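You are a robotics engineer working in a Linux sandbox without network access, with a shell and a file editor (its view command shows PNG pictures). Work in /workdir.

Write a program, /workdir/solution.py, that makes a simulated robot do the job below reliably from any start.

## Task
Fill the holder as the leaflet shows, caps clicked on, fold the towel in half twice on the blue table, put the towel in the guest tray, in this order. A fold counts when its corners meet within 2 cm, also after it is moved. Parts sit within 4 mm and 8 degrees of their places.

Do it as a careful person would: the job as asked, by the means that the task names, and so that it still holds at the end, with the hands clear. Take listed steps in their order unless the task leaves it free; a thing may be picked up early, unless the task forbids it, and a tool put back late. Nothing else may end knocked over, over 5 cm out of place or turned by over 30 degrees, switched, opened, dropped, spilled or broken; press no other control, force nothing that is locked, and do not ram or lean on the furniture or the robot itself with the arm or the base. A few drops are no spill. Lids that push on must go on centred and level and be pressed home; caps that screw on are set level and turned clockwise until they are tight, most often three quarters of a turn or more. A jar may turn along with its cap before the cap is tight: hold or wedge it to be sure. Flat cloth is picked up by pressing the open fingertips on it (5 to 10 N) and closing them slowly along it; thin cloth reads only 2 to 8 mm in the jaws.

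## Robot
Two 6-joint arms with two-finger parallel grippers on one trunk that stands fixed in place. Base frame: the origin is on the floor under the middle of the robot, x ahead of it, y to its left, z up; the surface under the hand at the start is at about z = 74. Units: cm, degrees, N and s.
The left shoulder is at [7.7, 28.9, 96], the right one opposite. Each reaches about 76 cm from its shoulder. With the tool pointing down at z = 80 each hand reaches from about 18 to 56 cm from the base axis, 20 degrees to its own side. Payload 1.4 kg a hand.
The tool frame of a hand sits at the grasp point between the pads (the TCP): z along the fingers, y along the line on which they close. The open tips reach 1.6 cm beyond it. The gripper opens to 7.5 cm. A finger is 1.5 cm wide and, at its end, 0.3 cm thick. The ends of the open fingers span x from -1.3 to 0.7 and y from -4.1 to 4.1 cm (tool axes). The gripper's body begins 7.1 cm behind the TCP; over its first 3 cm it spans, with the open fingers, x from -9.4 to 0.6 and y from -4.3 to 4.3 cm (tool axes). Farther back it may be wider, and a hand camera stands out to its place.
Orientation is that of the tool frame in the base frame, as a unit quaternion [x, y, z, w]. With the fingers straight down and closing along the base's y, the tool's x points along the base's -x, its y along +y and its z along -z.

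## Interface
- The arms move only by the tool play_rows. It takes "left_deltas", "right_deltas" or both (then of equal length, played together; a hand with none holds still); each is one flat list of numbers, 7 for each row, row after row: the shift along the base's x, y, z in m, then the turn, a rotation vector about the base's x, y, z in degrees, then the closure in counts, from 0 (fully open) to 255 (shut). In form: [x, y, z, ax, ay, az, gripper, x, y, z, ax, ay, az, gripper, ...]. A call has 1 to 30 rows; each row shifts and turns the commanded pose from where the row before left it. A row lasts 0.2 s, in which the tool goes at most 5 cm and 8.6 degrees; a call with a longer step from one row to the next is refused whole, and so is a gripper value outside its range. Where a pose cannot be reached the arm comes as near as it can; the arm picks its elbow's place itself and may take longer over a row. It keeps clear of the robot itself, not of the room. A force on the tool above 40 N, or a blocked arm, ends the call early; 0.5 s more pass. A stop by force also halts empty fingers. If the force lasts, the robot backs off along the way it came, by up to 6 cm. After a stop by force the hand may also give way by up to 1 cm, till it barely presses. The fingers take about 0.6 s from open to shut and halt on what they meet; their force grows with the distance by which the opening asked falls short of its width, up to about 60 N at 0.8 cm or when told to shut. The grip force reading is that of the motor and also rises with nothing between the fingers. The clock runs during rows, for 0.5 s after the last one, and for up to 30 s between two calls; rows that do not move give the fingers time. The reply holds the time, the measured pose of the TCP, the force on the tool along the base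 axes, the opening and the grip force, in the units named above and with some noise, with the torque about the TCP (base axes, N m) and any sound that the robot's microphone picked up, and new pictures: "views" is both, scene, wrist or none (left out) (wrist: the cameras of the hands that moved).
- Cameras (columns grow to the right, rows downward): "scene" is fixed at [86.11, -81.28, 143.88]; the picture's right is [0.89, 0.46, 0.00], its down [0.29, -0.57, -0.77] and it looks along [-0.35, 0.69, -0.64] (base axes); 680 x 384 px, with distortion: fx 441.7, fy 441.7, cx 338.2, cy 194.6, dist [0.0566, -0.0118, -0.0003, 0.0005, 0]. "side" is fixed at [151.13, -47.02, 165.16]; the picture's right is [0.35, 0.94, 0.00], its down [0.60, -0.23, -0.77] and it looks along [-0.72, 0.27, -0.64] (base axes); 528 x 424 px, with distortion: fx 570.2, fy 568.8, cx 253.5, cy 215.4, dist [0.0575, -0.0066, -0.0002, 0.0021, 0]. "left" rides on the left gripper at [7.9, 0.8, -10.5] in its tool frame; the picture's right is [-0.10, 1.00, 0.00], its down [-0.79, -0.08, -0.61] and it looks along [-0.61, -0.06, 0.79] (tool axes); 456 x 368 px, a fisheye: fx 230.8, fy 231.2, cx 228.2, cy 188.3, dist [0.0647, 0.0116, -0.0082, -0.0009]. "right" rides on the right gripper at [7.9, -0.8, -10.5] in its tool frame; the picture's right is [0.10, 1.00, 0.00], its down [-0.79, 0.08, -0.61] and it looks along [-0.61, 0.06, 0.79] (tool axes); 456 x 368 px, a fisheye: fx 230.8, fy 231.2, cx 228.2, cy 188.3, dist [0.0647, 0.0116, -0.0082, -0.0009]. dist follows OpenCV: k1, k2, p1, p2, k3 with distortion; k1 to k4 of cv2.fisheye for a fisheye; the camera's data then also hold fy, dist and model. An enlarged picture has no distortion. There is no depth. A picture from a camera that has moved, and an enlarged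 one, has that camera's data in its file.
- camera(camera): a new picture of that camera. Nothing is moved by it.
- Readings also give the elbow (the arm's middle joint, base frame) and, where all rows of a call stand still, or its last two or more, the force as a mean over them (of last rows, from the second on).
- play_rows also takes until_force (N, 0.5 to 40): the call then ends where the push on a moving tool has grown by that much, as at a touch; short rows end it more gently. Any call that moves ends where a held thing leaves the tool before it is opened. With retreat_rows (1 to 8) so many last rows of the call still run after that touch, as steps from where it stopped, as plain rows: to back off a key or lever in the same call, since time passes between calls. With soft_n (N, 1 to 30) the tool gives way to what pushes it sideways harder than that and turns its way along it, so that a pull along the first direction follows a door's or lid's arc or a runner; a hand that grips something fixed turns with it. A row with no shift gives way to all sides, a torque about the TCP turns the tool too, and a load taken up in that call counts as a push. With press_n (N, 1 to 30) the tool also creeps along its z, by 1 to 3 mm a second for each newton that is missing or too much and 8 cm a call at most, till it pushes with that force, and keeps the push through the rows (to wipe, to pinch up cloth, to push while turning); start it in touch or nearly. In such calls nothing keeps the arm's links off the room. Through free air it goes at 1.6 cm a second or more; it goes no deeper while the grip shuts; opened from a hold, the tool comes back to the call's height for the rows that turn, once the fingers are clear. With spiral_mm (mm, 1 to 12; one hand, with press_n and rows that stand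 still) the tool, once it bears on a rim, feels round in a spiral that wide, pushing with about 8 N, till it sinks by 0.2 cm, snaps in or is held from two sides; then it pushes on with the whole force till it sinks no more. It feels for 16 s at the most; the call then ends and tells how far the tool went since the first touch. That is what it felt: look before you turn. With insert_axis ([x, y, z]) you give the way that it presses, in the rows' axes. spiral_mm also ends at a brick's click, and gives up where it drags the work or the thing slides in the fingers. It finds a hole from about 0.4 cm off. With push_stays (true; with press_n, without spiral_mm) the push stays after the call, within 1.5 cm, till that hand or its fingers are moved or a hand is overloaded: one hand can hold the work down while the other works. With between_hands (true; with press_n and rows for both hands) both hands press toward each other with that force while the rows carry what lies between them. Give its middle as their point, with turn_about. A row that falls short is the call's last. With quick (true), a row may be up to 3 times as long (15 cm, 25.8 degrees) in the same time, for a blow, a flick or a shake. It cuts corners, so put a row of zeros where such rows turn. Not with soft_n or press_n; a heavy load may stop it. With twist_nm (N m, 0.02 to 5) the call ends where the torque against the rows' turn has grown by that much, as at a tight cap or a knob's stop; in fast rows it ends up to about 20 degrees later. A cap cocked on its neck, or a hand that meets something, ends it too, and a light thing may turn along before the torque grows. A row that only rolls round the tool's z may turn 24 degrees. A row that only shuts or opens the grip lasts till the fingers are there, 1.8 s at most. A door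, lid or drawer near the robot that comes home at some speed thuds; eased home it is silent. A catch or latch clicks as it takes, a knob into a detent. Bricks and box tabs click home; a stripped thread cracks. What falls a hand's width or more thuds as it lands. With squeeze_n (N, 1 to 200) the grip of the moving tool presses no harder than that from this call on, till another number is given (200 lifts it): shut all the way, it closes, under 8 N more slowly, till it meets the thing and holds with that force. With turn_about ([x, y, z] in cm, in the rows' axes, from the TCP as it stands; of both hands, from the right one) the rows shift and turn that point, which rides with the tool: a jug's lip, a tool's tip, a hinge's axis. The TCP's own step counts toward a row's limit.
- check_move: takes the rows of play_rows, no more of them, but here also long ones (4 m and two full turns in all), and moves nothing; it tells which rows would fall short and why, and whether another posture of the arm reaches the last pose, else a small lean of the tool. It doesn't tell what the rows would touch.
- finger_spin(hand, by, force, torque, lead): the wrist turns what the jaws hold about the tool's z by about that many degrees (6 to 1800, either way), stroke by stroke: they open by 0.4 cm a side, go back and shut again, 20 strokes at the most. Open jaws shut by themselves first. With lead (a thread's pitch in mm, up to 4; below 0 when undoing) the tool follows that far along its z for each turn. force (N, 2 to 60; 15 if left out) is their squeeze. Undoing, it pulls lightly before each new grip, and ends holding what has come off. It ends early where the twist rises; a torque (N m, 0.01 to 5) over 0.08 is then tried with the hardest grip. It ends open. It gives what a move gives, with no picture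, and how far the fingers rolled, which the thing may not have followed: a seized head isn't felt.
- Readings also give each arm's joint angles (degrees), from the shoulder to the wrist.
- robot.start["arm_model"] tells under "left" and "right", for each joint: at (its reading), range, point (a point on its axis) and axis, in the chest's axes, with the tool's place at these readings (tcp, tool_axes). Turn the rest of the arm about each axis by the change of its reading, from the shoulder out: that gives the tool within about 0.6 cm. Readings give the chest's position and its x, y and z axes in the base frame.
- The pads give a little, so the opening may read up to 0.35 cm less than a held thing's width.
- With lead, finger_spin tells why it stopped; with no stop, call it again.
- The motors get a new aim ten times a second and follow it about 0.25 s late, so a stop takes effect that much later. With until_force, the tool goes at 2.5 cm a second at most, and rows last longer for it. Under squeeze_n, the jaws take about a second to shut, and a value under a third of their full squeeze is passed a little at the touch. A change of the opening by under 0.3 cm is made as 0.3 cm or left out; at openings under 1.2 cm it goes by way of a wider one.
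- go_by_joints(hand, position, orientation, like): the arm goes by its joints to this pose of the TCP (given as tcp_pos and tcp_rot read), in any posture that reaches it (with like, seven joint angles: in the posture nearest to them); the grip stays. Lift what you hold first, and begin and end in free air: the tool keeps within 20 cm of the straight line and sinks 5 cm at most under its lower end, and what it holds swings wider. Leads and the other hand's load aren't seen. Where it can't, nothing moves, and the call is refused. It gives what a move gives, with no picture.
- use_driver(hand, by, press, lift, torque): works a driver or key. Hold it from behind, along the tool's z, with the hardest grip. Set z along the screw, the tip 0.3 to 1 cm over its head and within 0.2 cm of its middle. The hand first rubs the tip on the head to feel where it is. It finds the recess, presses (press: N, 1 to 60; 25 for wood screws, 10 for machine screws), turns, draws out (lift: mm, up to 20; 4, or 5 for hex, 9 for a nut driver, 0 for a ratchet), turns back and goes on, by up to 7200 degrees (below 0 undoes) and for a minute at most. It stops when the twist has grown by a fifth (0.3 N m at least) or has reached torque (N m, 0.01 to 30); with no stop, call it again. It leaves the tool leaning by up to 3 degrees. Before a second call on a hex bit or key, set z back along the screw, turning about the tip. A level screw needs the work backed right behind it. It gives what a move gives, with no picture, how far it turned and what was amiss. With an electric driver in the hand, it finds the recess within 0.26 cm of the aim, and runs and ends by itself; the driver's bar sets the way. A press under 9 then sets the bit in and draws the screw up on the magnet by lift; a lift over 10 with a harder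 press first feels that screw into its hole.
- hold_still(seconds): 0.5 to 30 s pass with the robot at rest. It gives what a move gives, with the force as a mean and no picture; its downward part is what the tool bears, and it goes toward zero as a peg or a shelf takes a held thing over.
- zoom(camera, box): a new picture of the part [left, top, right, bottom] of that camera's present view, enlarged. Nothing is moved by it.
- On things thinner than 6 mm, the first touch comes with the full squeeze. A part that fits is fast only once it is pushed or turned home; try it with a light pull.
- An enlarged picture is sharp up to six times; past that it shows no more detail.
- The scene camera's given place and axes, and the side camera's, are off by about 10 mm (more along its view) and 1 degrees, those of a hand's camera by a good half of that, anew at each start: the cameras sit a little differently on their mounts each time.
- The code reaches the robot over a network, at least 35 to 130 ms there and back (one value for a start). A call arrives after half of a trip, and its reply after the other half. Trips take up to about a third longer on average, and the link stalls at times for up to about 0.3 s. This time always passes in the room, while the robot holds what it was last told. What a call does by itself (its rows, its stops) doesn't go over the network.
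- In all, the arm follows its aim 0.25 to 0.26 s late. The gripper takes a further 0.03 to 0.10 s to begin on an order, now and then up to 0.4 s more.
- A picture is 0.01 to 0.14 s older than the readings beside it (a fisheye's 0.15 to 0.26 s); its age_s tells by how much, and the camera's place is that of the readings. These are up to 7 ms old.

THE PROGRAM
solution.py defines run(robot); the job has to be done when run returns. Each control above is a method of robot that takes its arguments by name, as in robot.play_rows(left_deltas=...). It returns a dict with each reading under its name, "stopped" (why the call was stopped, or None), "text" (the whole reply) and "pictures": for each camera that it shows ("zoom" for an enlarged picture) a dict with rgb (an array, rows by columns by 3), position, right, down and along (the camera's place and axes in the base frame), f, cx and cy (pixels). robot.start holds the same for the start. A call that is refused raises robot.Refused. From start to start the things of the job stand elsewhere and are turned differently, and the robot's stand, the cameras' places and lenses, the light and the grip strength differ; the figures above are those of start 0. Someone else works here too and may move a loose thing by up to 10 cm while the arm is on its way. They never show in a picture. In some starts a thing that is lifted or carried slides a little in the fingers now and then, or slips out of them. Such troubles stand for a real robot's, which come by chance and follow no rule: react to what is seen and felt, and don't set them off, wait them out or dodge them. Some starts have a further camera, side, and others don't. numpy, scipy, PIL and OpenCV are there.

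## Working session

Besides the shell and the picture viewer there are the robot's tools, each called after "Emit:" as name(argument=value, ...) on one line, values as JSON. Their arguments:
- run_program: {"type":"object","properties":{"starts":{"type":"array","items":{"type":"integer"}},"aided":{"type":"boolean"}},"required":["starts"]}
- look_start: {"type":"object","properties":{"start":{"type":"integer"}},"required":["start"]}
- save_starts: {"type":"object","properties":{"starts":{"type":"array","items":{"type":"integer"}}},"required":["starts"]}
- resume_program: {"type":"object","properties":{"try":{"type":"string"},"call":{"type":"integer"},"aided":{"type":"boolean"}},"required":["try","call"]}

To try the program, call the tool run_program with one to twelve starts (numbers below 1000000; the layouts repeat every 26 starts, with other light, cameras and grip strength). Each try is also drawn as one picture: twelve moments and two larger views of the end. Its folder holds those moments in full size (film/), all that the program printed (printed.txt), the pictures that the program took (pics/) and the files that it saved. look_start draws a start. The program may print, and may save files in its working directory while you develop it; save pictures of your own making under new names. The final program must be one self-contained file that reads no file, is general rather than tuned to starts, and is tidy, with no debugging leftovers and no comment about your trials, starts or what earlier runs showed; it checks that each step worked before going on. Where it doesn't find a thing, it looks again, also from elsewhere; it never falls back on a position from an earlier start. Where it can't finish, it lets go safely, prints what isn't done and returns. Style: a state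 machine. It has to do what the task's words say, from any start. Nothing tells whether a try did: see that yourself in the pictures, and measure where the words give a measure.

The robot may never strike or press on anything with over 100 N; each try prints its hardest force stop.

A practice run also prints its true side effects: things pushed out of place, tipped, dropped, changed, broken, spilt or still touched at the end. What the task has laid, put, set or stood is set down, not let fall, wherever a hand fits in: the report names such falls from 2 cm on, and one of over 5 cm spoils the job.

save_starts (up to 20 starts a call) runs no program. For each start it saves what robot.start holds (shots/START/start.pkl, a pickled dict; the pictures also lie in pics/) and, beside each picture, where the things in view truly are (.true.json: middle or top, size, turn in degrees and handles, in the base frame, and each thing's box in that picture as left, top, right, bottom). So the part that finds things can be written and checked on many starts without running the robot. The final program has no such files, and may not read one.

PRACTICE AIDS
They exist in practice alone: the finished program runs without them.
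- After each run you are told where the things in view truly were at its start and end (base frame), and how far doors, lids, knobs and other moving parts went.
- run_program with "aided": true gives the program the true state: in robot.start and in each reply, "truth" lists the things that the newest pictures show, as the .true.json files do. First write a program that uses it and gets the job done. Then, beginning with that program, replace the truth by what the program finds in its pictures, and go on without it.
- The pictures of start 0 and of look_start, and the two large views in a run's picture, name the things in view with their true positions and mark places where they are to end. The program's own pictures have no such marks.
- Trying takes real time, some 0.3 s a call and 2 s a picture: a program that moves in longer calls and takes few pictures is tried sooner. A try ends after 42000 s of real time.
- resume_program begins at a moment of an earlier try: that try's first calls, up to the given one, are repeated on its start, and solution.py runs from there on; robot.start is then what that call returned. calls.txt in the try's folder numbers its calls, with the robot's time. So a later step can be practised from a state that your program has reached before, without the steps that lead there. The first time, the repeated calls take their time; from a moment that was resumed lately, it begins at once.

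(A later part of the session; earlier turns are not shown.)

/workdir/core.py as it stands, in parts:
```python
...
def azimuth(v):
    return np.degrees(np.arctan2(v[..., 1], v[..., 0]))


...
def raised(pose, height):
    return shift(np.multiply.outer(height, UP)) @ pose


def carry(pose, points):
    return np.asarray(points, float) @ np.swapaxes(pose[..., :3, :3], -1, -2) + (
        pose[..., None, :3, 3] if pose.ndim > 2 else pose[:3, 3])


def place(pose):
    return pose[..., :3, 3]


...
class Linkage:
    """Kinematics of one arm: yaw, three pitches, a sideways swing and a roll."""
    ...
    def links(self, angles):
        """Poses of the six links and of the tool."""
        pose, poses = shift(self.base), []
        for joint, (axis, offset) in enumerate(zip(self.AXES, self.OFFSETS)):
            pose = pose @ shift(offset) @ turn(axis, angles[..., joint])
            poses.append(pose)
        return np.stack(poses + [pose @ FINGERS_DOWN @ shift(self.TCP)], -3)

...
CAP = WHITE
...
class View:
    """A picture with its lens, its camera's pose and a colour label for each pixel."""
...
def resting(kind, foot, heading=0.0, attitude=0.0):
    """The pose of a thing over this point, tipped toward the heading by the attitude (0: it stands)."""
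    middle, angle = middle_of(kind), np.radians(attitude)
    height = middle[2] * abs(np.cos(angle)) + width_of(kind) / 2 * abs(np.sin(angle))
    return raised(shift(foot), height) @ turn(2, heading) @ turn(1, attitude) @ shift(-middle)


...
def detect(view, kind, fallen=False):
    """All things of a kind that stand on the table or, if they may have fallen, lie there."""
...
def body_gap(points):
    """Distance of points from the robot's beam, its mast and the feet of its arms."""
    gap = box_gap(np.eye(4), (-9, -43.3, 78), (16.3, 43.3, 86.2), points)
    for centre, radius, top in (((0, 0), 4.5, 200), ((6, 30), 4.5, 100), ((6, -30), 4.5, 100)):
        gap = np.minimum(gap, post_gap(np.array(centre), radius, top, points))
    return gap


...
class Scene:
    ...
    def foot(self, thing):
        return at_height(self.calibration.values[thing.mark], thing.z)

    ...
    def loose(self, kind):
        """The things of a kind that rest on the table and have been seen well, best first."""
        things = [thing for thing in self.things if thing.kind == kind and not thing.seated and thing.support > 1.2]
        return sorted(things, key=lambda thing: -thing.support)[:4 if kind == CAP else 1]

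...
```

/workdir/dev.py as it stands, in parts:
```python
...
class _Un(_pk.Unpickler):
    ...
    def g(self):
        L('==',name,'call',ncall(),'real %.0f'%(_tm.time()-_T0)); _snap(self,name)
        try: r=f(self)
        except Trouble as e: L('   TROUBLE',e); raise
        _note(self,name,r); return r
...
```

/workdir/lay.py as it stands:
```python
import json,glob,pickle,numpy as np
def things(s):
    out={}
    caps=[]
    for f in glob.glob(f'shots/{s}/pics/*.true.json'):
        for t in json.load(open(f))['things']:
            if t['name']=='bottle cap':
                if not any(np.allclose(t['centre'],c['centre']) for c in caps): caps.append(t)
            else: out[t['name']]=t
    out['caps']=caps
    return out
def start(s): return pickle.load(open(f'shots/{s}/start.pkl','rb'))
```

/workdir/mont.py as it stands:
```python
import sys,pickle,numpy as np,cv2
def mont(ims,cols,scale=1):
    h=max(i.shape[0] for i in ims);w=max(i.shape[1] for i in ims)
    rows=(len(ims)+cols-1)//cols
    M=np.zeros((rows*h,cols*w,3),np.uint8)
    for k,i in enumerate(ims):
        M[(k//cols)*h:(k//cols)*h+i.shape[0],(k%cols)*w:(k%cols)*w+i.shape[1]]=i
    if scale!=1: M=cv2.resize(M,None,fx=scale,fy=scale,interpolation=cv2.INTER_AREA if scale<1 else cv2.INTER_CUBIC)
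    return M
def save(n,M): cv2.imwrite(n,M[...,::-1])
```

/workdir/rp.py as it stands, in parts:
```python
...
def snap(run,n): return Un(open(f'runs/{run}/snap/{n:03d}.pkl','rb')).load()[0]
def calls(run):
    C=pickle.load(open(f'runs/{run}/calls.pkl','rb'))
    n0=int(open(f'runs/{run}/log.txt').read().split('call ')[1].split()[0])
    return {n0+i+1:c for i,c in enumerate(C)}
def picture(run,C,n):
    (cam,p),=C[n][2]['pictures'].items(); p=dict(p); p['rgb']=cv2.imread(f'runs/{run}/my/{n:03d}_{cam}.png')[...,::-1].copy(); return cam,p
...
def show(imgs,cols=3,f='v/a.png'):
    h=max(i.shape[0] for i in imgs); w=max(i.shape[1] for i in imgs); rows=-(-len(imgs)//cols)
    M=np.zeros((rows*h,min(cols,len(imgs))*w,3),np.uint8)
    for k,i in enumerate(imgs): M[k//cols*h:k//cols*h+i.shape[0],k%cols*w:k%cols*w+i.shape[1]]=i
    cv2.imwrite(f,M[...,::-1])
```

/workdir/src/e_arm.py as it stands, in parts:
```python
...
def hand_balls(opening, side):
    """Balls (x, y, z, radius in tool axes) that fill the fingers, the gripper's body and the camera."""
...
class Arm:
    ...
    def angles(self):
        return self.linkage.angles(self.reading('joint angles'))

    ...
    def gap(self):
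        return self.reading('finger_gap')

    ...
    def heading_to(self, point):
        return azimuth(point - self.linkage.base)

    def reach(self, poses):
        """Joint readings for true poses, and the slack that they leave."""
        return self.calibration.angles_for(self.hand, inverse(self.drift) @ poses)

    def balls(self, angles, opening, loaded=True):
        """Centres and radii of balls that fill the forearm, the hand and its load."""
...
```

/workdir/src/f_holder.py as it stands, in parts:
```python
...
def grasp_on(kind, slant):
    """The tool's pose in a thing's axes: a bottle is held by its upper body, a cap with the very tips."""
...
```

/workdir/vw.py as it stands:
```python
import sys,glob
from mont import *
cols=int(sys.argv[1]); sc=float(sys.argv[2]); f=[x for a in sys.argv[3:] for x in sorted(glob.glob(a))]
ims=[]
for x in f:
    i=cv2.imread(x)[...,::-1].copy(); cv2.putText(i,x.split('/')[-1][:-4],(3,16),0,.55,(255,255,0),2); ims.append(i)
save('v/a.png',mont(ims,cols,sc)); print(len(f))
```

```bash
cd /workdir && cat src/c_calibration.py && cat dev.py && cat rp.py && cat build.py ed.py
```

```text
# ---------------------------------------------------------------------------------------------
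# Calibration: the errors of arms and cameras and the places of things, fitted to all pictures
# ---------------------------------------------------------------------------------------------

FINGERTIPS = np.array([[0.35, -4.04, 1.65], [0.35, 4.04, 1.65]])


class Calibration:
    """A bundle adjustment over the unknowns of each arm, each fixed camera and each landmark."""

    JOINTS, SAG, BASE, MOUNT, DRIFT = slice(0, 6), slice(6, 8), slice(8, 14), slice(14, 20), slice(20, 26)
    ARM_SIGMA = ([1.5, 1.5, 1.5, 3.5, 3.5, 3.5] + [0.04, 0.3] + [1.2, 1.2, 1.2, 0.6, 0.6, 0.01]
                 + [0.5, 0.5, 1.2] + [0.6] * 3 + [0.05] * 3 + [0.15] * 3)
    ARM_MEAN = [0] * 6 + [0.06, 0.35] + [0, 0, 0, 0, -0.5, 0] + [0] * 12
    SAG_OF_JOINT = np.array([[0, 1, 1, 0, 0, 0], [0, 0, 0, 1, 1, 0]], float)

    def __init__(self):
        self.values, self.means, self.sigmas = np.zeros(0), np.zeros(0), np.zeros(0)
        self.covariance = np.zeros((0, 0))
        self.linkages = {hand: Linkage(hand) for hand in HANDS}
        self.blocks = {hand: self.add_unknowns(self.ARM_MEAN, self.ARM_SIGMA) for hand in HANDS}
        self.shots = {}
        self.bearings = []
        self.lights = {hand: [] for hand in HANDS}
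        self.mounts, self.tips = {}, {}

    def add_unknowns(self, means, sigmas):
        old = len(self.values)
        self.values, self.means = np.r_[self.values, means], np.r_[self.means, means]
        self.sigmas = np.r_[self.sigmas, sigmas]
        covariance = np.diag(self.sigmas ** 2)
        covariance[:old, :old] = self.covariance
        self.covariance = covariance
        return np.arange(old, len(self.values))

    def add_landmark(self, x, y, yaw=0.0, sigma=30.0, yaw_sigma=30.0):
        return self.add_unknowns([x, y, yaw], [sigma, sigma, yaw_sigma])

    def landmark(self, mark, z=TABLE_Z):
        return flat_pose(*self.values[mark], z)

    def add_shot(self, camera, view, angles=None):
        """Notes a picture; sightings that follow belong to it."""
        if camera not in self.blocks:
            self.blocks[camera] = self.add_unknowns([0] * 6, [1.0, 1.0, 1.5, 1.0, 1.0, 1.0])
        if camera in HANDS:
            linkage = self.linkages[camera]
            shot = (inverse(linkage.tool(angles)) @ view.given, angles, linkage.torques(angles))
            self.values[self.blocks[camera][self.DRIFT]] = 0
        else:
            shot = (view.given,)
        self.shots.setdefault(camera, []).append(shot)
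        view.camera, view.shot = camera, len(self.shots[camera]) - 1
        self.aim(view)

    def aim(self, view):
        view.pose = self.cameras(view.camera)[0][view.shot]

    def add_fingertips(self, view, tool):
        """The open fingertips show where the camera truly sits on the hand."""
        lights = self.lights[view.camera]
        if len(lights) < 12:
            lights.append(view.image.max(-1) / view.blue[2])
            guesses = view.project(carry(view.pose @ inverse(view.given) @ tool, FINGERTIPS))
            pixels = [fingertip(lights, guess) for guess in guesses]
            if len(lights) > 2 and all(pixel is not None for pixel in pixels):
                self.mounts[view.camera], self.tips[view.camera] = inverse(tool) @ view.given, view.bearing(pixels)

    def add_bearing(self, view, mark, offset, point, spread):
        """Notes that a point of a landmark was seen toward this point, as sharply as the spread says."""
        pixel = view.project(point)
        bearing = view.bearing(pixel)
        per_pixel = np.linalg.pinv((view.bearing(pixel + np.eye(2) * 0.5) - bearing).T * 2)
        noise = np.linalg.inv(spread + 1e-3 * np.eye(2)) * 1.5 + np.eye(2) * (0.25 ** 2 + (0.03 * view.scale(point)) ** 2)
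        weight = np.linalg.inv(np.linalg.cholesky(noise)) @ per_pixel @ (np.eye(3) - np.outer(bearing, bearing))
        self.bearings.append((view.camera, view.shot, mark, np.asarray(offset, float), weight))

    def base_error(self, hand):
        base = shift(self.linkages[hand].base)
        return base @ twist(self.values[self.blocks[hand][self.BASE]]) @ inverse(base)

    def joint_errors(self, hand, torques):
        values = self.values[self.blocks[hand]]
        return values[self.JOINTS] + values[self.SAG] @ self.SAG_OF_JOINT * torques

    def true_links(self, hand, angles):
        linkage = self.linkages[hand]
        return self.base_error(hand) @ linkage.links(angles + self.joint_errors(hand, linkage.torques(angles)))

    def angles_for(self, hand, pose):
        """The joint readings at which the tool truly has this pose, and the slack that they leave."""
        linkage = self.linkages[hand]
        true, stretch = linkage.solve(inverse(self.base_error(hand)) @ pose)
        angles = true - self.joint_errors(hand, linkage.torques(true))
        return angles, np.minimum(np.minimum(linkage.slack(angles), linkage.slack(true) + 2), 3 * stretch)

    def cameras(self, camera):
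        """Poses of all shots of a camera, and their motion (shift, spin) for each of its unknowns."""
        values = self.values[self.blocks[camera]]
        columns = [np.array(column) for column in zip(*self.shots[camera])]

        def hinges(axes, points):
            return np.radians(np.concatenate([np.cross(points, axes), axes + 0 * points], -1))

        def free(poses):
            axes = np.swapaxes(poses[..., :3, :3], -1, -2)
            return np.concatenate([np.concatenate([axes, 0 * axes], -1), hinges(axes, place(poses)[..., None, :])], -2)

        if camera not in HANDS:
            poses = columns[0] @ twist(values)
            return poses, free(poses)
        mounts, angles, torques = columns
        linkage = self.linkages[camera]
        links = self.base_error(camera) @ linkage.links(angles + self.joint_errors(camera, torques))
        poses = links[:, 6] @ mounts @ twist(values[self.MOUNT])
        poses[-1] = poses[-1] @ twist(values[self.DRIFT])
        joints = hinges(linkage.joint_axes(links), place(links)[:, :6])
        base = np.broadcast_to(free(shift(linkage.base + values[self.BASE][:3])), joints.shape)
        newest = (np.arange(len(poses)) == len(poses) - 1)[:, None, None]
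        sag = self.SAG_OF_JOINT @ (joints * torques[..., None])
        return poses, np.concatenate([joints, sag, base, free(poses), free(poses) * newest], 1)

    def sight_lines(self, camera, shots, marks, offsets):
        """Points as seen from the camera (base axes), their slopes for all unknowns, and its poses."""
        poses, motions = (array[shots] for array in self.cameras(camera))
        x, y, yaw = self.values[marks].T
        arms = (turn(2, yaw)[:, :3, :3] @ offsets[..., None])[..., 0]
        points = arms + np.c_[x, y, 0 * x]
        slopes, rows = np.zeros((len(points), 3, len(self.values))), np.arange(len(points))
        moved = motions[..., :3] + np.cross(motions[..., 3:], points[:, None])
        slopes[:, :, self.blocks[camera]] = -np.swapaxes(moved, 1, 2)
        slopes[rows, 0, marks[:, 0]] = slopes[rows, 1, marks[:, 1]] = 1
        slopes[rows, :, marks[:, 2]] = np.radians(np.cross(UP, arms))
        return points - place(poses), slopes, poses

    def doubt(self, view, mark, offset):
        """Covariance of a landmark's point across the line of sight of this picture."""
        lines, slopes, _ = self.sight_lines(view.camera, [view.shot], mark[None], np.array([offset], float))
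        across = np.eye(3) - np.outer(unit(lines[0]), unit(lines[0]))
        return across @ slopes[0] @ self.covariance @ slopes[0].T @ across

    def tip_misses(self, hand, mount):
        local = carry(inverse(self.mounts[hand] @ twist(mount)), FINGERTIPS)
        return (unit(local) - self.tips[hand]).ravel() / 0.002

    def solve(self, rounds=2):
        for remaining in range(rounds, 0, -1):
            normal, pull = np.diag(self.sigmas ** -2), (self.means - self.values) / self.sigmas ** 2
            for camera in self.shots:
                seen = [bearing[1:] for bearing in self.bearings if bearing[0] == camera]
                if not seen:
                    continue
                shots, marks, offsets, weights = (np.array(column) for column in zip(*seen))
                lines, slopes, poses = self.sight_lines(camera, shots, marks, offsets)
                weights = weights @ np.swapaxes(poses[:, :3, :3], 1, 2) / norm(lines)[:, None, None]
                misses = (weights @ lines[..., None])[..., 0]
                trust = (1 + (norm(misses) / (2.5 * 3 ** max(remaining - 2, 0))) ** 2) ** -0.5
                slopes = (weights @ slopes * trust[:, None, None]).reshape(-1, len(self.values))
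                normal += slopes.T @ slopes
                pull -= slopes.T @ (misses * trust[:, None]).ravel()
            for hand in self.mounts:
                block = self.blocks[hand][self.MOUNT]
                misses = self.tip_misses(hand, self.values[block])
                slopes = np.array([self.tip_misses(hand, self.values[block] + nudge) - misses
                                   for nudge in np.eye(6) * 1e-3]).T / 1e-3
                normal[np.ix_(block, block)] += slopes.T @ slopes
                pull[block] -= slopes.T @ misses
            self.covariance = np.linalg.inv(normal)
            self.values = self.values + self.covariance @ pull


# ---- development instrumentation only ----
import pickle as _pk, time as _tm, sys as _sys, os as _os, traceback as _tb, types as _ty, glob as _gl
np.set_printoptions(precision=2,suppress=True,linewidth=200,legacy='1.25')
_LOG=open('log.txt','w'); _T0=_tm.time(); _TR={'all':[],'n0':0}; _CALLS=[]
def L(*a):
    print(*a,file=_LOG); _LOG.flush()
def ncall(): return _TR['n0']+len(_CALLS)
_call=Link.call
def _logged(self,control,**k):
    r=_call(self,control,**k); _CALLS.append((control,k,{a:({c:{x:y for x,y in d.items() if x!='rgb'} for c,d in b.items()} if a=='pictures' else b) for a,b in r.items()}))
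    if r.get('truth'): _TR['all']=r['truth']
    n=ncall(); fn=[f.name for f in _tb.extract_stack()[-7:-1] if f.name not in('play','run','_logged','<module>','g','<genexpr>','<listcomp>','work','w_')][-3:]
    if control=='play_rows':
        o={a:b for a,b in k.items() if 'deltas' not in a}; hs=[h for h in HANDS if h+'_deltas' in k]
        extra=[l[:90] for l in r['text'].split('\n') if any(w in l for w in('heard','short'))]
        L(n,'t%.0f'%r['time_s'],'>'.join(fn),len(k[hs[0]+'_deltas'])//7,o or '',*['%s %s F%s gap %s/%s'%(h[0],np.array(r[h+'_tcp_pos']),np.array(r[h+'_wrist_force']),r[h+'_finger_gap'],r[h+'_finger_force']) for h in hs],(r['stopped'] or '')[:75],*extra)
    else: L(n,control,*k.values(),'>'.join(fn))
    for c,p in (r.get('pictures') or {}).items():
        if p.get('rgb') is not None:
            _os.makedirs('my',exist_ok=True); cv2.imwrite('my/%03d_%s.png'%(n,c),p['rgb'][...,::-1])
    return r
Link.call=_logged
def truth(name): return [t for t in _TR['all'] if name in t['name']]
def near(p,d=3.5): return [(t['name'][-12:],t['centre'],t['tilt']) for t in _TR['all'] if 'centre' in t and norm(np.array(t['centre'])-p)<d and 'tilt' in t]
def after(owner,name,note):
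    f=getattr(owner,name) if owner else globals()[name]
    def w_(*a,**k):
        r=f(*a,**k); L('     ',name,*note(r,*a)); return r
    if owner: setattr(owner,name,w_)
    else: globals()[name]=w_
after(Arm,'approach',lambda r,arm,goal,*a:(difference(goal,arm.pose),))
after(None,'check_load',lambda q,arm:(q,place(arm.grasp),'foot',place(arm.pose@arm.grasp),near(place(arm.pose))))
def _snap(job,state):
    _sys.modules[__name__]=m=_ty.ModuleType(__name__); m.__dict__.update(globals())
    rb,job.link.robot=job.link.robot,None; pics=job.link.readings.pop('pictures',None)
    _os.makedirs('snap',exist_ok=True)
    try: _pk.dump((job,state,ncall()),open('snap/%03d.pkl'%ncall(),'wb'))
    except Exception as e: L('snap failed',repr(e))
    job.link.robot=rb
    if pics is not None: job.link.readings['pictures']=pics
class _Un(_pk.Unpickler):
    def find_class(self,m,n): return globals()[n] if n in globals() and 'numpy' not in m and m!='builtins' else super().find_class(m,n)
def resumed(robot):
    p=open('/workdir/resume.txt').read().strip()
    job,state,n=_Un(open('/workdir/runs/'+p,'rb')).load(); _TR['n0']=n
    job.link.robot=robot; job.link.readings.update(robot.start); _TR['all']=robot.start.get('truth') or []
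    for k,v in vars(Job(robot,)).items() if False else (): job.__dict__.setdefault(k,v)
    return job,state
def _note(job,name,r):
    w=getattr(job,'way',None)
    if name.startswith('choose') and r=='pick': L('   way',NAMES[w.thing.kind],w.arm.hand,'slant',w.slant,w.pick,w.put,'cost %.1f'%w.cost,'final',w.final,'at',job.scene.foot(w.thing),'to',w.target)
    if name in('survey','search'): L('   things',[(t.kind,job.scene.foot(t)[:2].round(1).tolist(),round(t.support,1)) for t in job.scene.things])
def _wrap(name):
    f=getattr(Job,name)
    def g(self):
        L('==',name,'call',ncall(),'real %.0f'%(_tm.time()-_T0)); _snap(self,name)
        try: r=f(self)
        except Trouble as e: L('   TROUBLE',e); raise
        _note(self,name,r); return r
    setattr(Job,name,g)
for _n in getattr(Job,'STATES',('survey','choose_bottle','choose_cap','pick','put')): _wrap(_n)
def main(robot):
    job,state=resumed(robot) if robot.start.get('time_s',1)>0 else (Job(robot),'survey')
    job.work(state)
def run(robot):
    _pk.dump(dict(robot.start),open('start.pkl','wb'))
    try: main(robot)
    except Exception: L(_tb.format_exc()); print(_tb.format_exc().splitlines()[-1])
    finally: _pk.dump(_CALLS,open('calls.pkl','wb'))
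"""offline replay helpers"""
import pickle,glob,os,sys
import core
from core import *
import lay
np.set_printoptions(precision=2,suppress=True,linewidth=200,legacy='1.25')
class Un(pickle.Unpickler):
    def find_class(self,m,n): return getattr(core,n) if hasattr(core,n) and 'numpy' not in m and m!='builtins' else super().find_class(m,n)
def snap(run,n): return Un(open(f'runs/{run}/snap/{n:03d}.pkl','rb')).load()[0]
def calls(run):
    C=pickle.load(open(f'runs/{run}/calls.pkl','rb'))
    n0=int(open(f'runs/{run}/log.txt').read().split('call ')[1].split()[0])
    return {n0+i+1:c for i,c in enumerate(C)}
def picture(run,C,n):
    (cam,p),=C[n][2]['pictures'].items(); p=dict(p); p['rgb']=cv2.imread(f'runs/{run}/my/{n:03d}_{cam}.png')[...,::-1].copy(); return cam,p
def start(run):
    f=f'runs/{run}/start.pkl'
    return pickle.load(open(f,'rb')) if os.path.exists(f) else lay.start(int(run.split('start')[1]))
class Fake:
    class Refused(Exception): pass
    def __init__(s,run): s.start=start(run)
def draw(view,pts,col=(255,0,0),img=None,z=2):
    if img is None: img=cv2.resize(np.clip(view.image,0,255).astype(np.uint8),None,fx=z,fy=z,interpolation=cv2.INTER_CUBIC)
    for p in view.project(np.reshape(pts,(-1,3))):
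        if np.isfinite(p).all() and abs(p).max()<5000: cv2.circle(img,tuple(np.round((p+.5)*z-.5).astype(int).tolist()),1,col,-1)
    return img
def show(imgs,cols=3,f='v/a.png'):
    h=max(i.shape[0] for i in imgs); w=max(i.shape[1] for i in imgs); rows=-(-len(imgs)//cols)
    M=np.zeros((rows*h,min(cols,len(imgs))*w,3),np.uint8)
    for k,i in enumerate(imgs): M[k//cols*h:k//cols*h+i.shape[0],k%cols*w:k%cols*w+i.shape[1]]=i
    cv2.imwrite(f,M[...,::-1])
import glob,sys
src=''.join(open(f).read() for f in sorted(glob.glob('/workdir/src/[a-z]_*.py')))
open('/workdir/core.py','w').write(src)
if len(sys.argv)>1:
    extra=''.join('\n'+open('/workdir/'+f).read() for f in sys.argv[1:] if f!='final')
    open('/workdir/solution.py','w').write(src.rstrip()+'\n'+extra)
def sub(f,a,b,n=1):
    f='/workdir/src/'+f if '/' not in f else f
    s=open(f).read(); assert s.count(a)>=1,(f,a); assert n!=1 or s.count(a)==1,('many',a); open(f,'w').write(s.replace(a,b))
def cut(f,start,end,new):
    """replace from the text start up to (not including) the text end"""
    f='/workdir/src/'+f
    s=open(f).read(); i=s.index(start); j=len(s) if end is None else s.index(end,i+1); open(f,'w').write(s[:i]+new+s[j:])
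```

```bash
cd /workdir && grep -n -E "^\[?(23[6-9]|24[0-7])\b" runs/017_start7/log.txt | cut -c1-420 | head -40; head -5 runs/017_start7/log.txt | cut -c1-300
```

```text
353:236 camera left pick>pick_up>look
356:237 t284 recover>rise>line 4  l [25.24 28.52 85.43] F[ 0.2  0.9 -0.9] gap 4.9/0.1 
360:238 t290 pick_up>travel>pass_through 28  l [21.34 39.65 85.8 ] F[0.  0.7 0.2] gap 4.9/0.0 
361:239 camera left pick>pick_up>look
362:240 t292 pick_up>approach>line 5  l [21.2  39.8  81.69] F[0.5 0.1 0.1] gap 4.9/0.0  left hand out of reach, approached as far as the arm can: row 3 (row 3: the arm would meet
364:241 camera left pick>pick_up>look
365:242 t293 pick_up>approach>line 6  l [21.2  39.79 81.69] F[-0.3  0.2  0.3] gap 4.9/0.1  left hand out of reach, approached as far as the arm can: row 1 (row 1: the arm would meet
367:243 camera left pick>pick_up>look
368:244 t294 pick_up>approach>line 3  l [21.2  39.79 81.69] F[-0.3 -0.1 -0.1] gap 4.9/0.0  left hand out of reach, approached as far as the arm can: row 1 (row 1: the arm would meet
370:245 t297 pick>pick_up>grip 1 {'squeeze_n': 30} l [21.12 39.78 81.5 ] F[-0.3  0.2 -0.2] gap 0.0/33.0 
371:246 t298 pick>pick_up>grip 1  l [21.12 39.87 81.52] F[-0.3 -0.8  0.1] gap 4.84/0.1 
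374:247 t299 recover>rise>line 3  l [20.97 39.91 86.82] F[-1.   0.2 -1.1] gap 4.84/0.2 
== survey call 0 real 0
1 t4 park>travel>pass_through 10  l [ 20.06  50.43 100.48] F[1.9 0.8 0.6] gap 7.5/0.0 
2 t7 look_at>travel>pass_through 12  r [53.25  6.05 92.52] F[-2.8 -1.9 -1. ] gap 7.5/0.0 
3 camera right survey>look_at>look
4 t11 look_at>travel>pass_through 18  r [42.5  20.86 88.37] F[0.6 1.4 0.4] gap 7.5/0.0 
```

```bash
cd /workdir && cat > s11.py <<'E'
from rp import *
import glob
# all calls that fell short for "meet"
for f in sorted(glob.glob('runs/01[0-9]_start*/calls.pkl')):
    run=f.split('/')[1]
    try: C=calls(run)
    except Exception as e: continue
    for n,(c,k,r) in C.items():
        t=r.get('text','')
        if 'would meet' in t or 'out of reach' in t:
            l=[x for x in t.split('\n') if 'reach' in x][0]
            h='left' if 'left_deltas' in k else 'right'
            print(run,n,h,r[h+'_tcp_pos'],r[h+'_joint angles'],l[50:230])
E
python s11.py | cut -c1-330 | head -40; sed -n 345,366p runs/017_start7/log.txt | cut -c1-250
```

```text
016_start4 163 left [24.86, 27.49, 85.42] [7.5, -10.7, 0.0, 143.1, 37.7, 90.1, 0.6] rm can: row 9 (row 9: the arm would meet the robot's body; short by 0.3 cm and 0.0 degrees)
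016_start4 171 left [23.78, 27.14, 82.52] [10.1, -6.9, 0.0, 148.0, 30.6, 91.6, 1.6] rm can: row 3 (row 3: the arm would meet the robot's body; short by 0.8 cm and 0.0 degrees)
017_start11 179 left [21.45, 8.5, 81.83] [52.7, 2.3, 0.0, 142.3, 16.0, 80.4, -28.2] rm can: row 3 (row 3: the arm would meet the robot's body; short by 0.3 cm and 0.0 degrees)
017_start11 181 left [21.47, 8.52, 81.83] [52.7, 2.3, 0.0, 142.3, 16.0, 80.4, -28.3] rm can: row 1 (row 1: the arm would meet the robot's body; short by 0.5 cm and 0.0 degrees)
017_start11 183 left [21.47, 8.52, 81.83] [52.7, 2.3, 0.0, 142.3, 16.0, 80.4, -28.3] rm can: row 1 (row 1: the arm would meet the robot's body; short by 1.1 cm and 0.0 degrees)
017_start11 211 left [21.8, 8.1, 80.63] [55.1, 11.9, 0.0, 133.5, 22.7, 88.4, -12.0] rm can: row 4 (row 4: the arm would meet the robot's body; short by 1.1 cm and 0.0 degrees)
017_start11 213 left [21.8, 8.11, 80.64] [55.1, 11.9, 0.0, 133.5, 22.7, 88.3, -12.1] rm can: row 1 (row 1: the arm would meet the robot's body; short by 0.5 cm and 0.0 degrees)
017_start11 215 left [21.8, 8.11, 80.64] [55.1, 11.9, 0.0, 133.5, 22.7, 88.3, -12.1] rm can: row 1 (row 1: the arm would meet the robot's body; short by 1.5 cm and 0.0 degrees)
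017_start11 227 left [21.78, 8.01, 78.52] [56.0, 15.5, 0.0, 135.3, 17.9, 86.0, -26.0] rm can: row 1 (row 1: the arm would meet the robot's body; short by 0.4 cm and 0.0 degrees)
017_start11 229 left [21.79, 8.01, 78.52] [55.9, 15.5, 0.0, 135.3, 17.9, 86.0, -26.0] rm can: row 1 (row 1: the arm would meet the robot's body; short by 1.4 cm and 0.0 degrees)
017_start7 240 left [21.2, 39.8, 81.69] [-19.0, -14.5, 0.0, 157.6, 27.3, 118.7, 71.9] rm can: row 3 (row 3: the arm would meet the robot's body; short by 0.5 cm and 0.0 degrees)
017_start7 242 left [21.2, 39.79, 81.69] [-19.0, -14.5, 0.0, 157.6, 27.3, 118.7, 72.0] rm can: row 1 (row 1: the arm would meet the robot's body; short by 0.4 cm and 0.0 degrees)
017_start7 244 left [21.2, 39.79, 81.69] [-19.0, -14.5, 0.0, 157.6, 27.3, 118.7, 72.0] rm can: row 1 (row 1: the arm would meet the robot's body; short by 1.1 cm and 0.0 degrees)
017_start7 277 left [21.24, 39.79, 81.64] [-28.0, -13.1, 0.0, 155.2, 27.9, 108.2, 62.9] rm can: row 4 (row 4: the arm would meet the robot's body; short by 1.6 cm and 0.0 degrees)
017_start7 279 left [21.23, 39.79, 81.64] [-28.0, -13.1, 0.0, 155.2, 27.9, 108.2, 62.9] rm can: row 1 (row 1: the arm would meet the robot's body; short by 0.5 cm and 0.0 degrees)
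017_start7 281 left [21.23, 39.79, 81.64] [-28.0, -13.1, 0.0, 155.2, 27.9, 108.2, 62.9] rm can: row 1 (row 1: the arm would meet the robot's body; short by 0.9 cm and 0.0 degrees)
017_start7 289 left [21.41, 28.69, 90.72] [0.3, -18.1, 0.0, 136.0, 58.6, 88.6, 10.6] rm can: row 17 (row 17: the arm would meet the robot's body; short by 0.3 cm and 5.0 degrees)
017_start7 290 left [21.41, 28.7, 90.73] [0.3, -18.1, 0.0, 136.0, 58.6, 88.6, 10.6] rm can: row 1 (row 1: the arm would meet the robot's body; short by 0.3 cm and 3.0 degrees)
017_start7 292 left [21.41, 28.7, 90.73] [0.3, -18.1, 0.0, 136.0, 58.6, 88.6, 10.6] rm can: row 1 (row 1: the arm would meet the robot's body; short by 1.0 cm and 0.0 degrees)
017_start7 294 left [21.41, 28.7, 90.73] [0.3, -18.1, 0.0, 136.0, 58.6, 88.6, 10.6] rm can: row 1 (row 1: the arm would meet the robot's body; short by 0.3 cm and 2.0 degrees)
017_start7 296 left [21.41, 28.7, 90.73] [0.3, -18.1, 0.0, 136.0, 58.6, 88.6, 10.6] rm can: row 1 (row 1: the arm would meet the robot's body; short by 0.7 cm and 4.0 degrees)
232 camera left put>press_cap>look
== choose call 232 real 395
   way cap left slant 30.0 [-64.98   0.  ] [-4.37  0.  ] cost 5.7 final True at [25.69 28.28 74.  ] to [63.67 25.6  81.  ]
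== pick call 232 real 395
233 t280 pick_up>travel>pass_through 15  l [25.42 28.71 85.8 ] F[ 0.2 -0.8  0.3] gap 4.9/0.1 
234 camera left pick>pick_up>look
235 t282 pick_up>approach>line 5  l [25.4  28.51 78.57] F[-0.5  0.   0.7] gap 4.9/0.2 
      approach [ 0.15  0.    0.27  0.6  -0.   -0.04]
236 camera left pick>pick_up>look
   TROUBLE the cap has been moved
== recover call 236 real 401
237 t284 recover>rise>line 4  l [25.24 28.52 85.43] F[ 0.2  0.9 -0.9] gap 4.9/0.1 
== choose call 237 real 402
   way cap left slant 30.0 [93.71  0.  ] [-4.35  0.  ] cost 7.4 final True at [21.38 40.26 74.  ] to [63.69 25.61 81.  ]
== pick call 237 real 402
238 t290 pick_up>travel>pass_through 28  l [21.34 39.65 85.8 ] F[0.  0.7 0.2] gap 4.9/0.0 
239 camera left pick>pick_up>look
240 t292 pick_up>approach>line 5  l [21.2  39.8  81.69] F[0.5 0.1 0.1] gap 4.9/0.0  left hand out of reach, approached as far as the arm can: row 3 (row 3: the arm would meet
      approach [ 0.2  -0.01  3.38 -0.51 -0.21 -0.24]
241 camera left pick>pick_up>look
242 t293 pick_up>approach>line 6  l [21.2  39.79 81.69] F[-0.3  0.2  0.3] gap 4.9/0.1  left hand out of reach, approached as far as the arm can: row 1 (row 1: the arm would meet
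      approach [ 0.19 -0.04  5.36 -0.51 -0.23 -0.06]
```

```bash
cd /workdir && python build.py && cat > s12.py <<'E'
from rp import *
Q=[[7.5, -10.7, 0.0, 143.1, 37.7, 90.1, 0.6],[10.1, -6.9, 0.0, 148.0, 30.6, 91.6, 1.6],[52.7, 2.3, 0.0, 142.3, 16.0, 80.4, -28.2],[55.1, 11.9, 0.0, 133.5, 22.7, 88.4, -12.0],[56.0, 15.5, 0.0, 135.3, 17.9, 86.0, -26.0],[-19.0, -14.5, 0.0, 157.6, 27.3, 118.7, 71.9],[-28.0, -13.1, 0.0, 155.2, 27.9, 108.2, 62.9],[0.3, -18.1, 0.0, 136.0, 58.6, 88.6, 10.6]]
lk=Linkage('left')
for q in Q:
    a=lk.angles(q); links=lk.links(a)
    b=hand_balls(4.9,1); c=carry(links[6],b[:,:3]); g=body_gap(c)-b[:,3]
    i=g.argmin()
    print(a,'tcp',place(links[6]),'min %.2f'%g[i],b[i],c[i],'| wrist',place(links[3]),place(links[4]),'z',links[6][:3,2])
    big=b[:,3]>1.3; j=np.where(big,g,99).argmin(); print('      big %.2f'%g[j],b[j],c[j])
E
python s12.py
```

```text
[ -7.5 -10.7  53.1 -52.3   0.1   0.6] tcp [24.87 27.5  85.42] min 2.41 [  8.6    0.75 -12.     1.6 ] [14.5  29.51 95.77] | wrist [ 25.07  27.49 109.85] [ 26.33  27.32 102.56] z [ 0.17 -0.02 -0.99]
      big 2.41 [  8.6    0.75 -12.     1.6 ] [14.5  29.51 95.77]
[-10.1  -6.9  58.  -59.4   1.6   1.6] tcp [23.78 27.18 82.5 ] min 1.66 [  8.6    0.75 -12.     1.6 ] [13.71 29.15 93.14] | wrist [ 24.59  26.69 106.91] [25.64 26.5  99.59] z [ 0.15  0.   -0.99]
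      big 1.66 [  8.6    0.75 -12.     1.6 ] [13.71 29.15 93.14]
[-52.7   2.3  52.3 -74.   -9.6 -28.2] tcp [21.49  8.48 81.82] min 0.49 [-0.43 -3.53 -5.4   1.08] [17.68  9.56 86.94] | wrist [ 19.42  12.39 105.88] [20.91 10.43 98.9 ] z [ 0.07 -0.36 -0.93]
      big 2.34 [-0.7 -2.8 -7.9  1.4] [18.27 10.32 89.38]
[-55.1  11.9  43.5 -67.3  -1.6 -12. ] tcp [21.84  8.08 80.65] min 0.86 [-0.43 -3.53 -5.4   1.08] [18.24  7.32 85.97] | wrist [ 21.04   8.43 105.07] [21.92  7.18 97.83] z [ 0.1  -0.19 -0.98]
      big 1.96 [-0.7 -2.8 -7.9  1.4] [18.77  7.82 88.48]
[-56.   15.5  45.3 -72.1  -4.  -26. ] tcp [21.78  7.97 78.55] min 0.68 [-0.43 -3.53 -5.4   1.08] [18.06  8.16 83.83] | wrist [ 20.68   8.24 102.98] [21.49  7.04 95.72] z [ 0.05 -0.2  -0.98]
      big 1.00 [-0.7 -2.8 -7.9  1.4] [18.69  8.5  86.35]
[ 19.  -14.5  67.6 -62.7  28.7  71.9] tcp [21.19 39.8  81.68] min 0.40 [-0.43  3.53 -5.4   1.08] [17.74 37.26 86.53] | wrist [ 20.09  34.85 105.57] [21.25 35.25 98.27] z [-0.02  0.5  -0.86]
      big 2.03 [-0.7  2.8 -7.9  1.4] [18.5  36.28 88.83]
[ 28.  -13.1  65.2 -62.1  18.2  62.9] tcp [21.26 39.78 81.67] min 0.47 [-0.43  3.53 -5.4   1.08] [17.72 38.13 86.82] | wrist [ 19.95  37.42 106.07] [21.09 38.02 98.78] z [-0.    0.35 -0.94]
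      big 2.34 [-0.7  2.8 -7.9  1.4] [18.44 37.53 89.26]
[ -0.3 -18.1  46.  -31.4  -1.4  10.6] tcp [21.4  28.7  90.71] min 1.26 [  8.6    0.75 -12.     1.6 ] [ 12.09  28.2  102.18] | wrist [ 24.26  29.9  114.93] [ 24.71  29.9  107.55] z [ 0.06 -0.02 -1.  ]
      big 1.26 [  8.6    0.75 -12.     1.6 ] [ 12.09  28.2  102.18]
```

```bash
cd /workdir && python vw.py 4 1 runs/017_start7/my/23[469]_left.png runs/017_start7/my/241_left.png runs/017_start4/my/22[57]_left.png runs/017_start11/my/17[8]_left.png runs/017_start11/my/180_left.png
```

```text
8
```

View /workdir/v/a.png

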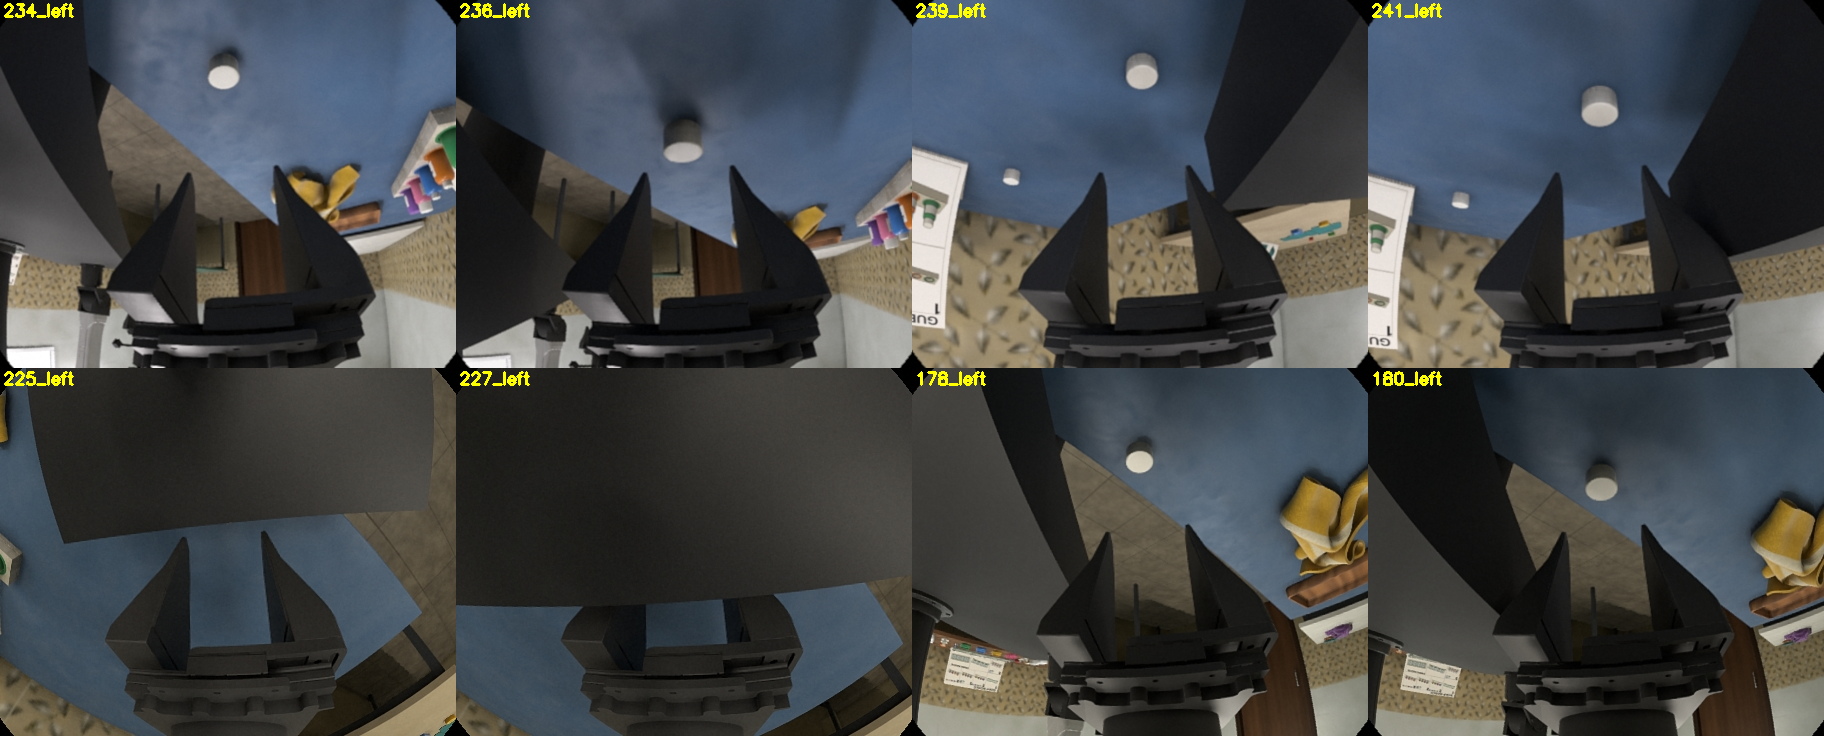

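```bash
cd /workdir && cat > s13.py <<'E'
from rp import *
COL=np.array([(0,200,0),(255,128,0),(0,0,255),(255,100,180),(140,0,200),(255,255,255),(70,110,150),(255,230,0),(120,70,20),(150,150,150),(0,0,0),(255,0,0)],np.uint8)
ims=[]
for run,sn,ns in (('017_start7',232,(234,236,239,241)),('017_start11',176,(178,180))):
    C=calls(run); sn=max(int(os.path.basename(f)[:3]) for f in glob.glob(f'runs/{run}/snap/*.pkl') if int(os.path.basename(f)[:3])<=sn); job=snap(run,sn)
    for n in ns:
        cam,p=picture(run,C,n); v=View(p,job.scene.blues[cam])
        im=np.r_[p['rgb'][:200,120:340],COL[v.labels][:200,120:340]]
        ims.append(cv2.resize(im,None,fx=1.4,fy=1.4,interpolation=cv2.INTER_NEAREST))
        print(run,n,v.blue,job.scene.blues[cam],[(s.pixel,round(s.fit,2),round(s.quality,2)) for s in detect(v,CAP)])
show(ims,6)
E
python s13.py
```

```text
017_start7 234 [ -0.18   0.22 130.71] [ -0.2    0.23 117.03] [(array([223.1 ,  72.82]), 0.57, 0.38)]
017_start7 236 [ -0.17   0.2  100.31] [ -0.2    0.23 117.03] [(array([227.38, 144.16]), 0.41, 0.24)]
017_start7 239 [ -0.23   0.24 116.67] [ -0.2    0.23 117.03] [(array([229.39,  71.44]), 0.94, 0.85), (array([ 99.09, 177.45]), 0.75, 0.46)]
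017_start7 241 [ -0.22   0.24 109.36] [ -0.2    0.23 117.03] [(array([231.13, 105.16]), 0.62, 0.53), (array([ 92.17, 200.78]), 0.73, 0.46)]
017_start11 178 [-0.17  0.14 96.36] [-0.2   0.15 83.97] [(array([226.75,  89.13]), 0.5, 0.35)]
017_start11 180 [-0.18  0.13 81.38] [-0.2   0.15 83.97] [(array([232.61, 114.76]), 0.56, 0.4)]
```

View /workdir/v/a.png

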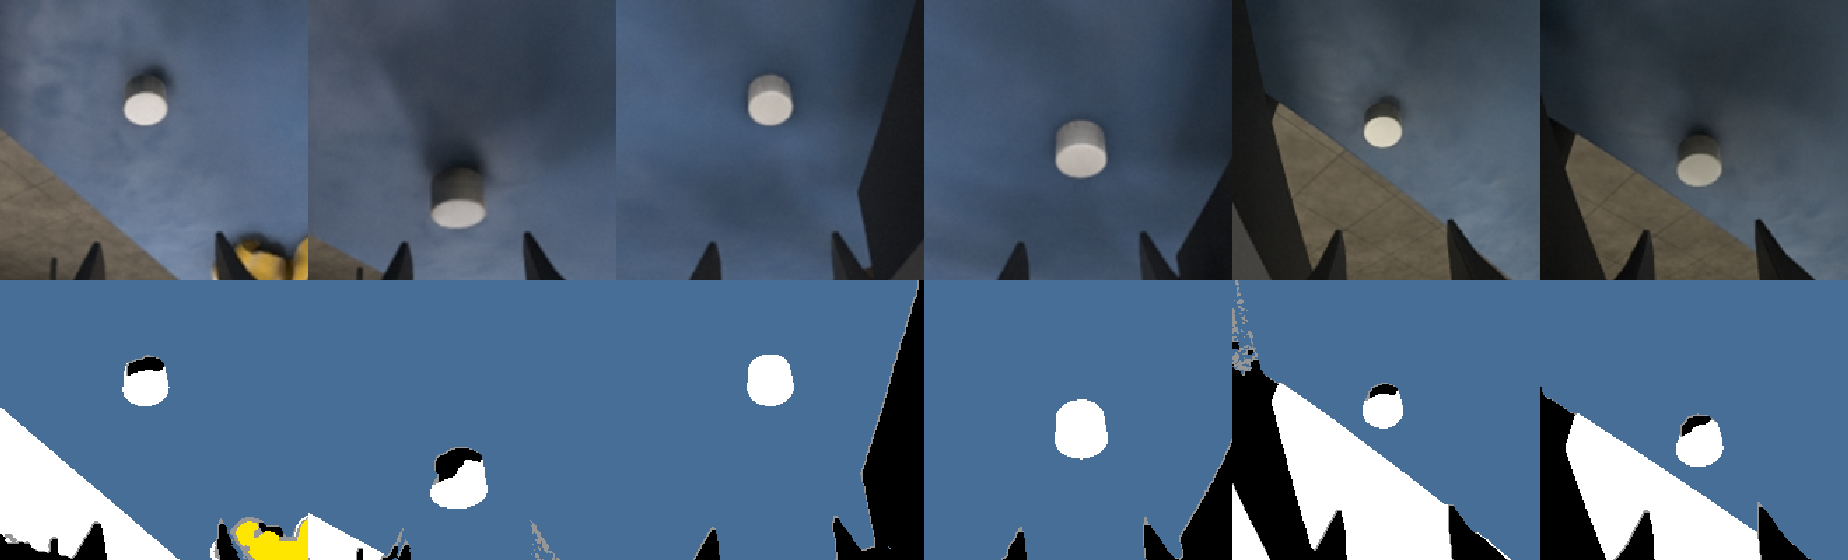

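```bash
cd /workdir && tail -22 runs/017_start8/log.txt | cut -c1-260; ls runs/017_start8/snap | tail -8; cat > s14.py <<'E'
from rp import *
run='017_start8'
sn=max(int(os.path.basename(f)[:3]) for f in glob.glob(f'runs/{run}/snap/*.pkl'))
job=snap(run,sn); sc=job.scene
print([(t.kind,sc.foot(t)[:2],round(t.support,1),t.capped) for t in sc.things])
print('holder',sc.calibration.values[sc.holder_mark],'leaflet',sc.leaflet[:2,3],azimuth(sc.leaflet[:3,0]))
t=sc.loose(CAP)[0]
for arm in job.arms:
    print(arm.hand,sc.calibration.values[sc.calibration.blocks[arm.hand]][:14])
    for s in (50,55,60,65,70,75):
        p=resting(CAP,sc.foot(t),arm.heading_to(sc.foot(t)),0)@grasp_on(CAP,s)
        a,sl=arm.reach(raised(p,np.array([0,2,5,10.])))
        c,r=arm.balls(a,4.9,False)
        print(s,sl,(sc.gap(c,[t])-r).min(-1),(c[0,:,2]-r-74)[r>1.3].min())
E
python s14.py
```

```text
      approach [ 0.09 -0.02  0.19 -0.19 -0.29  0.1 ]
306 t403 press_cap>fit_in>line 5 {'until_force': 5} l [56.81 -9.45 83.47] F[ 0.5 -0.4  1.2] gap 2.4/25.0 
307 t406 put>press_cap>push 12  l [56.6  -9.44 83.15] F[ 2.4 -2.   8.2] gap 2.4/25.5 
308 t408 put>press_cap>push 6  l [56.44 -9.25 82.83] F[ 0.6  0.3 12. ] gap 2.4/25.6 
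309 t410 put>press_cap>push 6  l [56.23 -9.15 82.35] F[ 1.7 -1.4 16.9] gap 2.4/25.0  heard: snap
310 t415 put>press_cap>push 23  l [56.74 -9.54 83.5 ] F[-1.7  0.6 -0.5] gap 2.4/28.9 
311 t416 press_cap>let_go>grip 1  l [56.73 -9.56 83.53] F[ 0.  -0.8  0.7] gap 3.5/0.1 
312 t417 press_cap>rise>line 1  l [56.52 -9.41 84.73] F[-2.4  3.  -0.3] gap 3.5/0.0 
313 camera left put>press_cap>look
== choose call 313 real 630
   TROUBLE there is no way to grip the things that are left
== recover call 313 real 630
314 t418 recover>rise>line 1  l [56.37 -9.29 84.96] F[ 1.8 -0.3  0. ] gap 3.5/0.0 
== choose call 314 real 631
   TROUBLE there is no way to grip the things that are left
== recover call 314 real 631
315 t419 recover>rise>line 1  l [56.26 -9.2  85.25] F[ 1.5 -0.6 -0.3] gap 3.5/0.0 
== choose call 315 real 632
   TROUBLE there is no way to grip the things that are left
== recover call 315 real 632
== choose call 315 real 632
   TROUBLE there is no way to grip the things that are left
280.pkl
281.pkl
282.pkl
289.pkl
299.pkl
313.pkl
314.pkl
315.pkl
[(5, array([70.45,  2.09]), 52.0, False), (4, array([ 45.45, -21.79]), 18.0, False), (3, array([ 49.17, -17.63]), 26.8, True), (2, array([ 52.84, -13.6 ]), 7.6, True), (1, array([56.75, -9.62]), 6.0, True), (0, array([60.83, -5.88]), 3.6, False)]
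holder [  52.96  -13.57 -135.03] leaflet [ 65.2  -17.55] -132.89560432833972
left [-0.25  0.05  0.15 -0.51  0.22  1.74  0.04  0.24 -0.26  0.34 -0.03  0.18 -0.46 -0.  ]
50 [-2.19 -2.16 -2.55 -4.34] [4.07 4.94 5.5  7.7 ] 1.468230442834468
55 [2.52 2.72 2.59 1.18] [3.9  4.97 5.39 8.03] 0.08719032106399993
60 [6.63 7.04 7.2  6.26] [3.54 4.84 5.22 7.79] -1.2864192456112846
65 [10.07 10.71 11.21 10.79] [3.21 4.41 5.08 7.52] -2.659304456008101
70 [12.74 13.64 14.51 14.69] [2.91 3.97 4.99 7.25] -4.021050068462003
75 [14.59 15.75 17.03 17.87] [2.68 3.56 4.94 6.91] -5.361305264083498
right [-0.49 -1.13  0.41 -0.16  1.04  1.97  0.1   0.06 -0.29  0.36 -0.53 -0.22 -0.86 -0.  ]
50 [-6.64 -6.67 -7.12 -8.99] [-0.68  0.45  0.46  2.72] 1.4801084810771385
55 [-1.88 -1.74 -1.95 -3.45] [-1.47 -0.31  0.67  1.86] 0.1123592355669416
60 [2.29 2.63 2.7  1.65] [-1.68 -1.68  0.72  1.37] -1.2903508831573305
65 [5.79 6.36 6.76 6.21] [-1.73 -1.73 -0.06  0.79] -2.66425318811703
70 [ 8.55  9.37 10.13 10.15] [-1.81 -1.81 -1.43  0.38] -4.0265457593858685
75 [10.5  11.57 12.73 13.39] [-1.93 -1.93 -1.93  0.08] -5.367116712020604
```

```bash
cd /workdir && cat lay.py | head -30; cat > s15.py <<'E'
import lay,numpy as np,json,glob
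for s in range(26):
    T={}
    for f in glob.glob(f'shots/{s}/**/*.true.json',recursive=True):
        d=json.load(open(f)); d=d if isinstance(d,list) else d.get('things',d)
        for t in d: T[t['name']]=t
    out=[]
    for n,t in T.items():
        c=t.get('centre')
        if c and ('cap' in n or 'bottle' in n) and 'holder' not in n:
            d=min(np.hypot(c[0]-6,c[1]-30),np.hypot(c[0]-6,c[1]+30))
            if d>64 or c[0]<23: out.append((n[-9:],c[:2],round(d,1)))
    print(s,len(T),out)
E
python s15.py | sed 's/np.float64//g'
```

```text
import json,glob,pickle,numpy as np
def things(s):
    out={}
    caps=[]
    for f in glob.glob(f'shots/{s}/pics/*.true.json'):
        for t in json.load(open(f))['things']:
            if t['name']=='bottle cap':
                if not any(np.allclose(t['centre'],c['centre']) for c in caps): caps.append(t)
            else: out[t['name']]=t
    out['caps']=caps
    return out
def start(s): return pickle.load(open(f'shots/{s}/start.pkl','rb'))
0 10 [('oo bottle', [22.2, 4.5], (30.2))]
1 11 []
2 11 []
3 11 [('il bottle', [76.4, 18.5], (71.3))]
4 10 [('on bottle', [17.9, 60.2], (32.5))]
5 11 []
6 10 []
7 11 []
8 11 [('oo bottle', [69.6, 21.6], (64.2)), ('ottle cap', [70.8, 1.9], (70.6))]
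9 11 []
10 12 []
11 10 [('ottle cap', [22.1, 8.8], (26.6))]
12 11 []
13 11 []
14 10 []
15 11 []
16 9 [('il bottle', [21.5, 8.5], (26.5))]
17 11 []
18 11 [('il bottle', [18.2, 33.6], (12.7))]
19 12 []
20 10 []
21 10 []
22 12 [('ottle cap', [21.3, -0.1], (33.6))]
23 10 []
24 12 []
25 11 []
```

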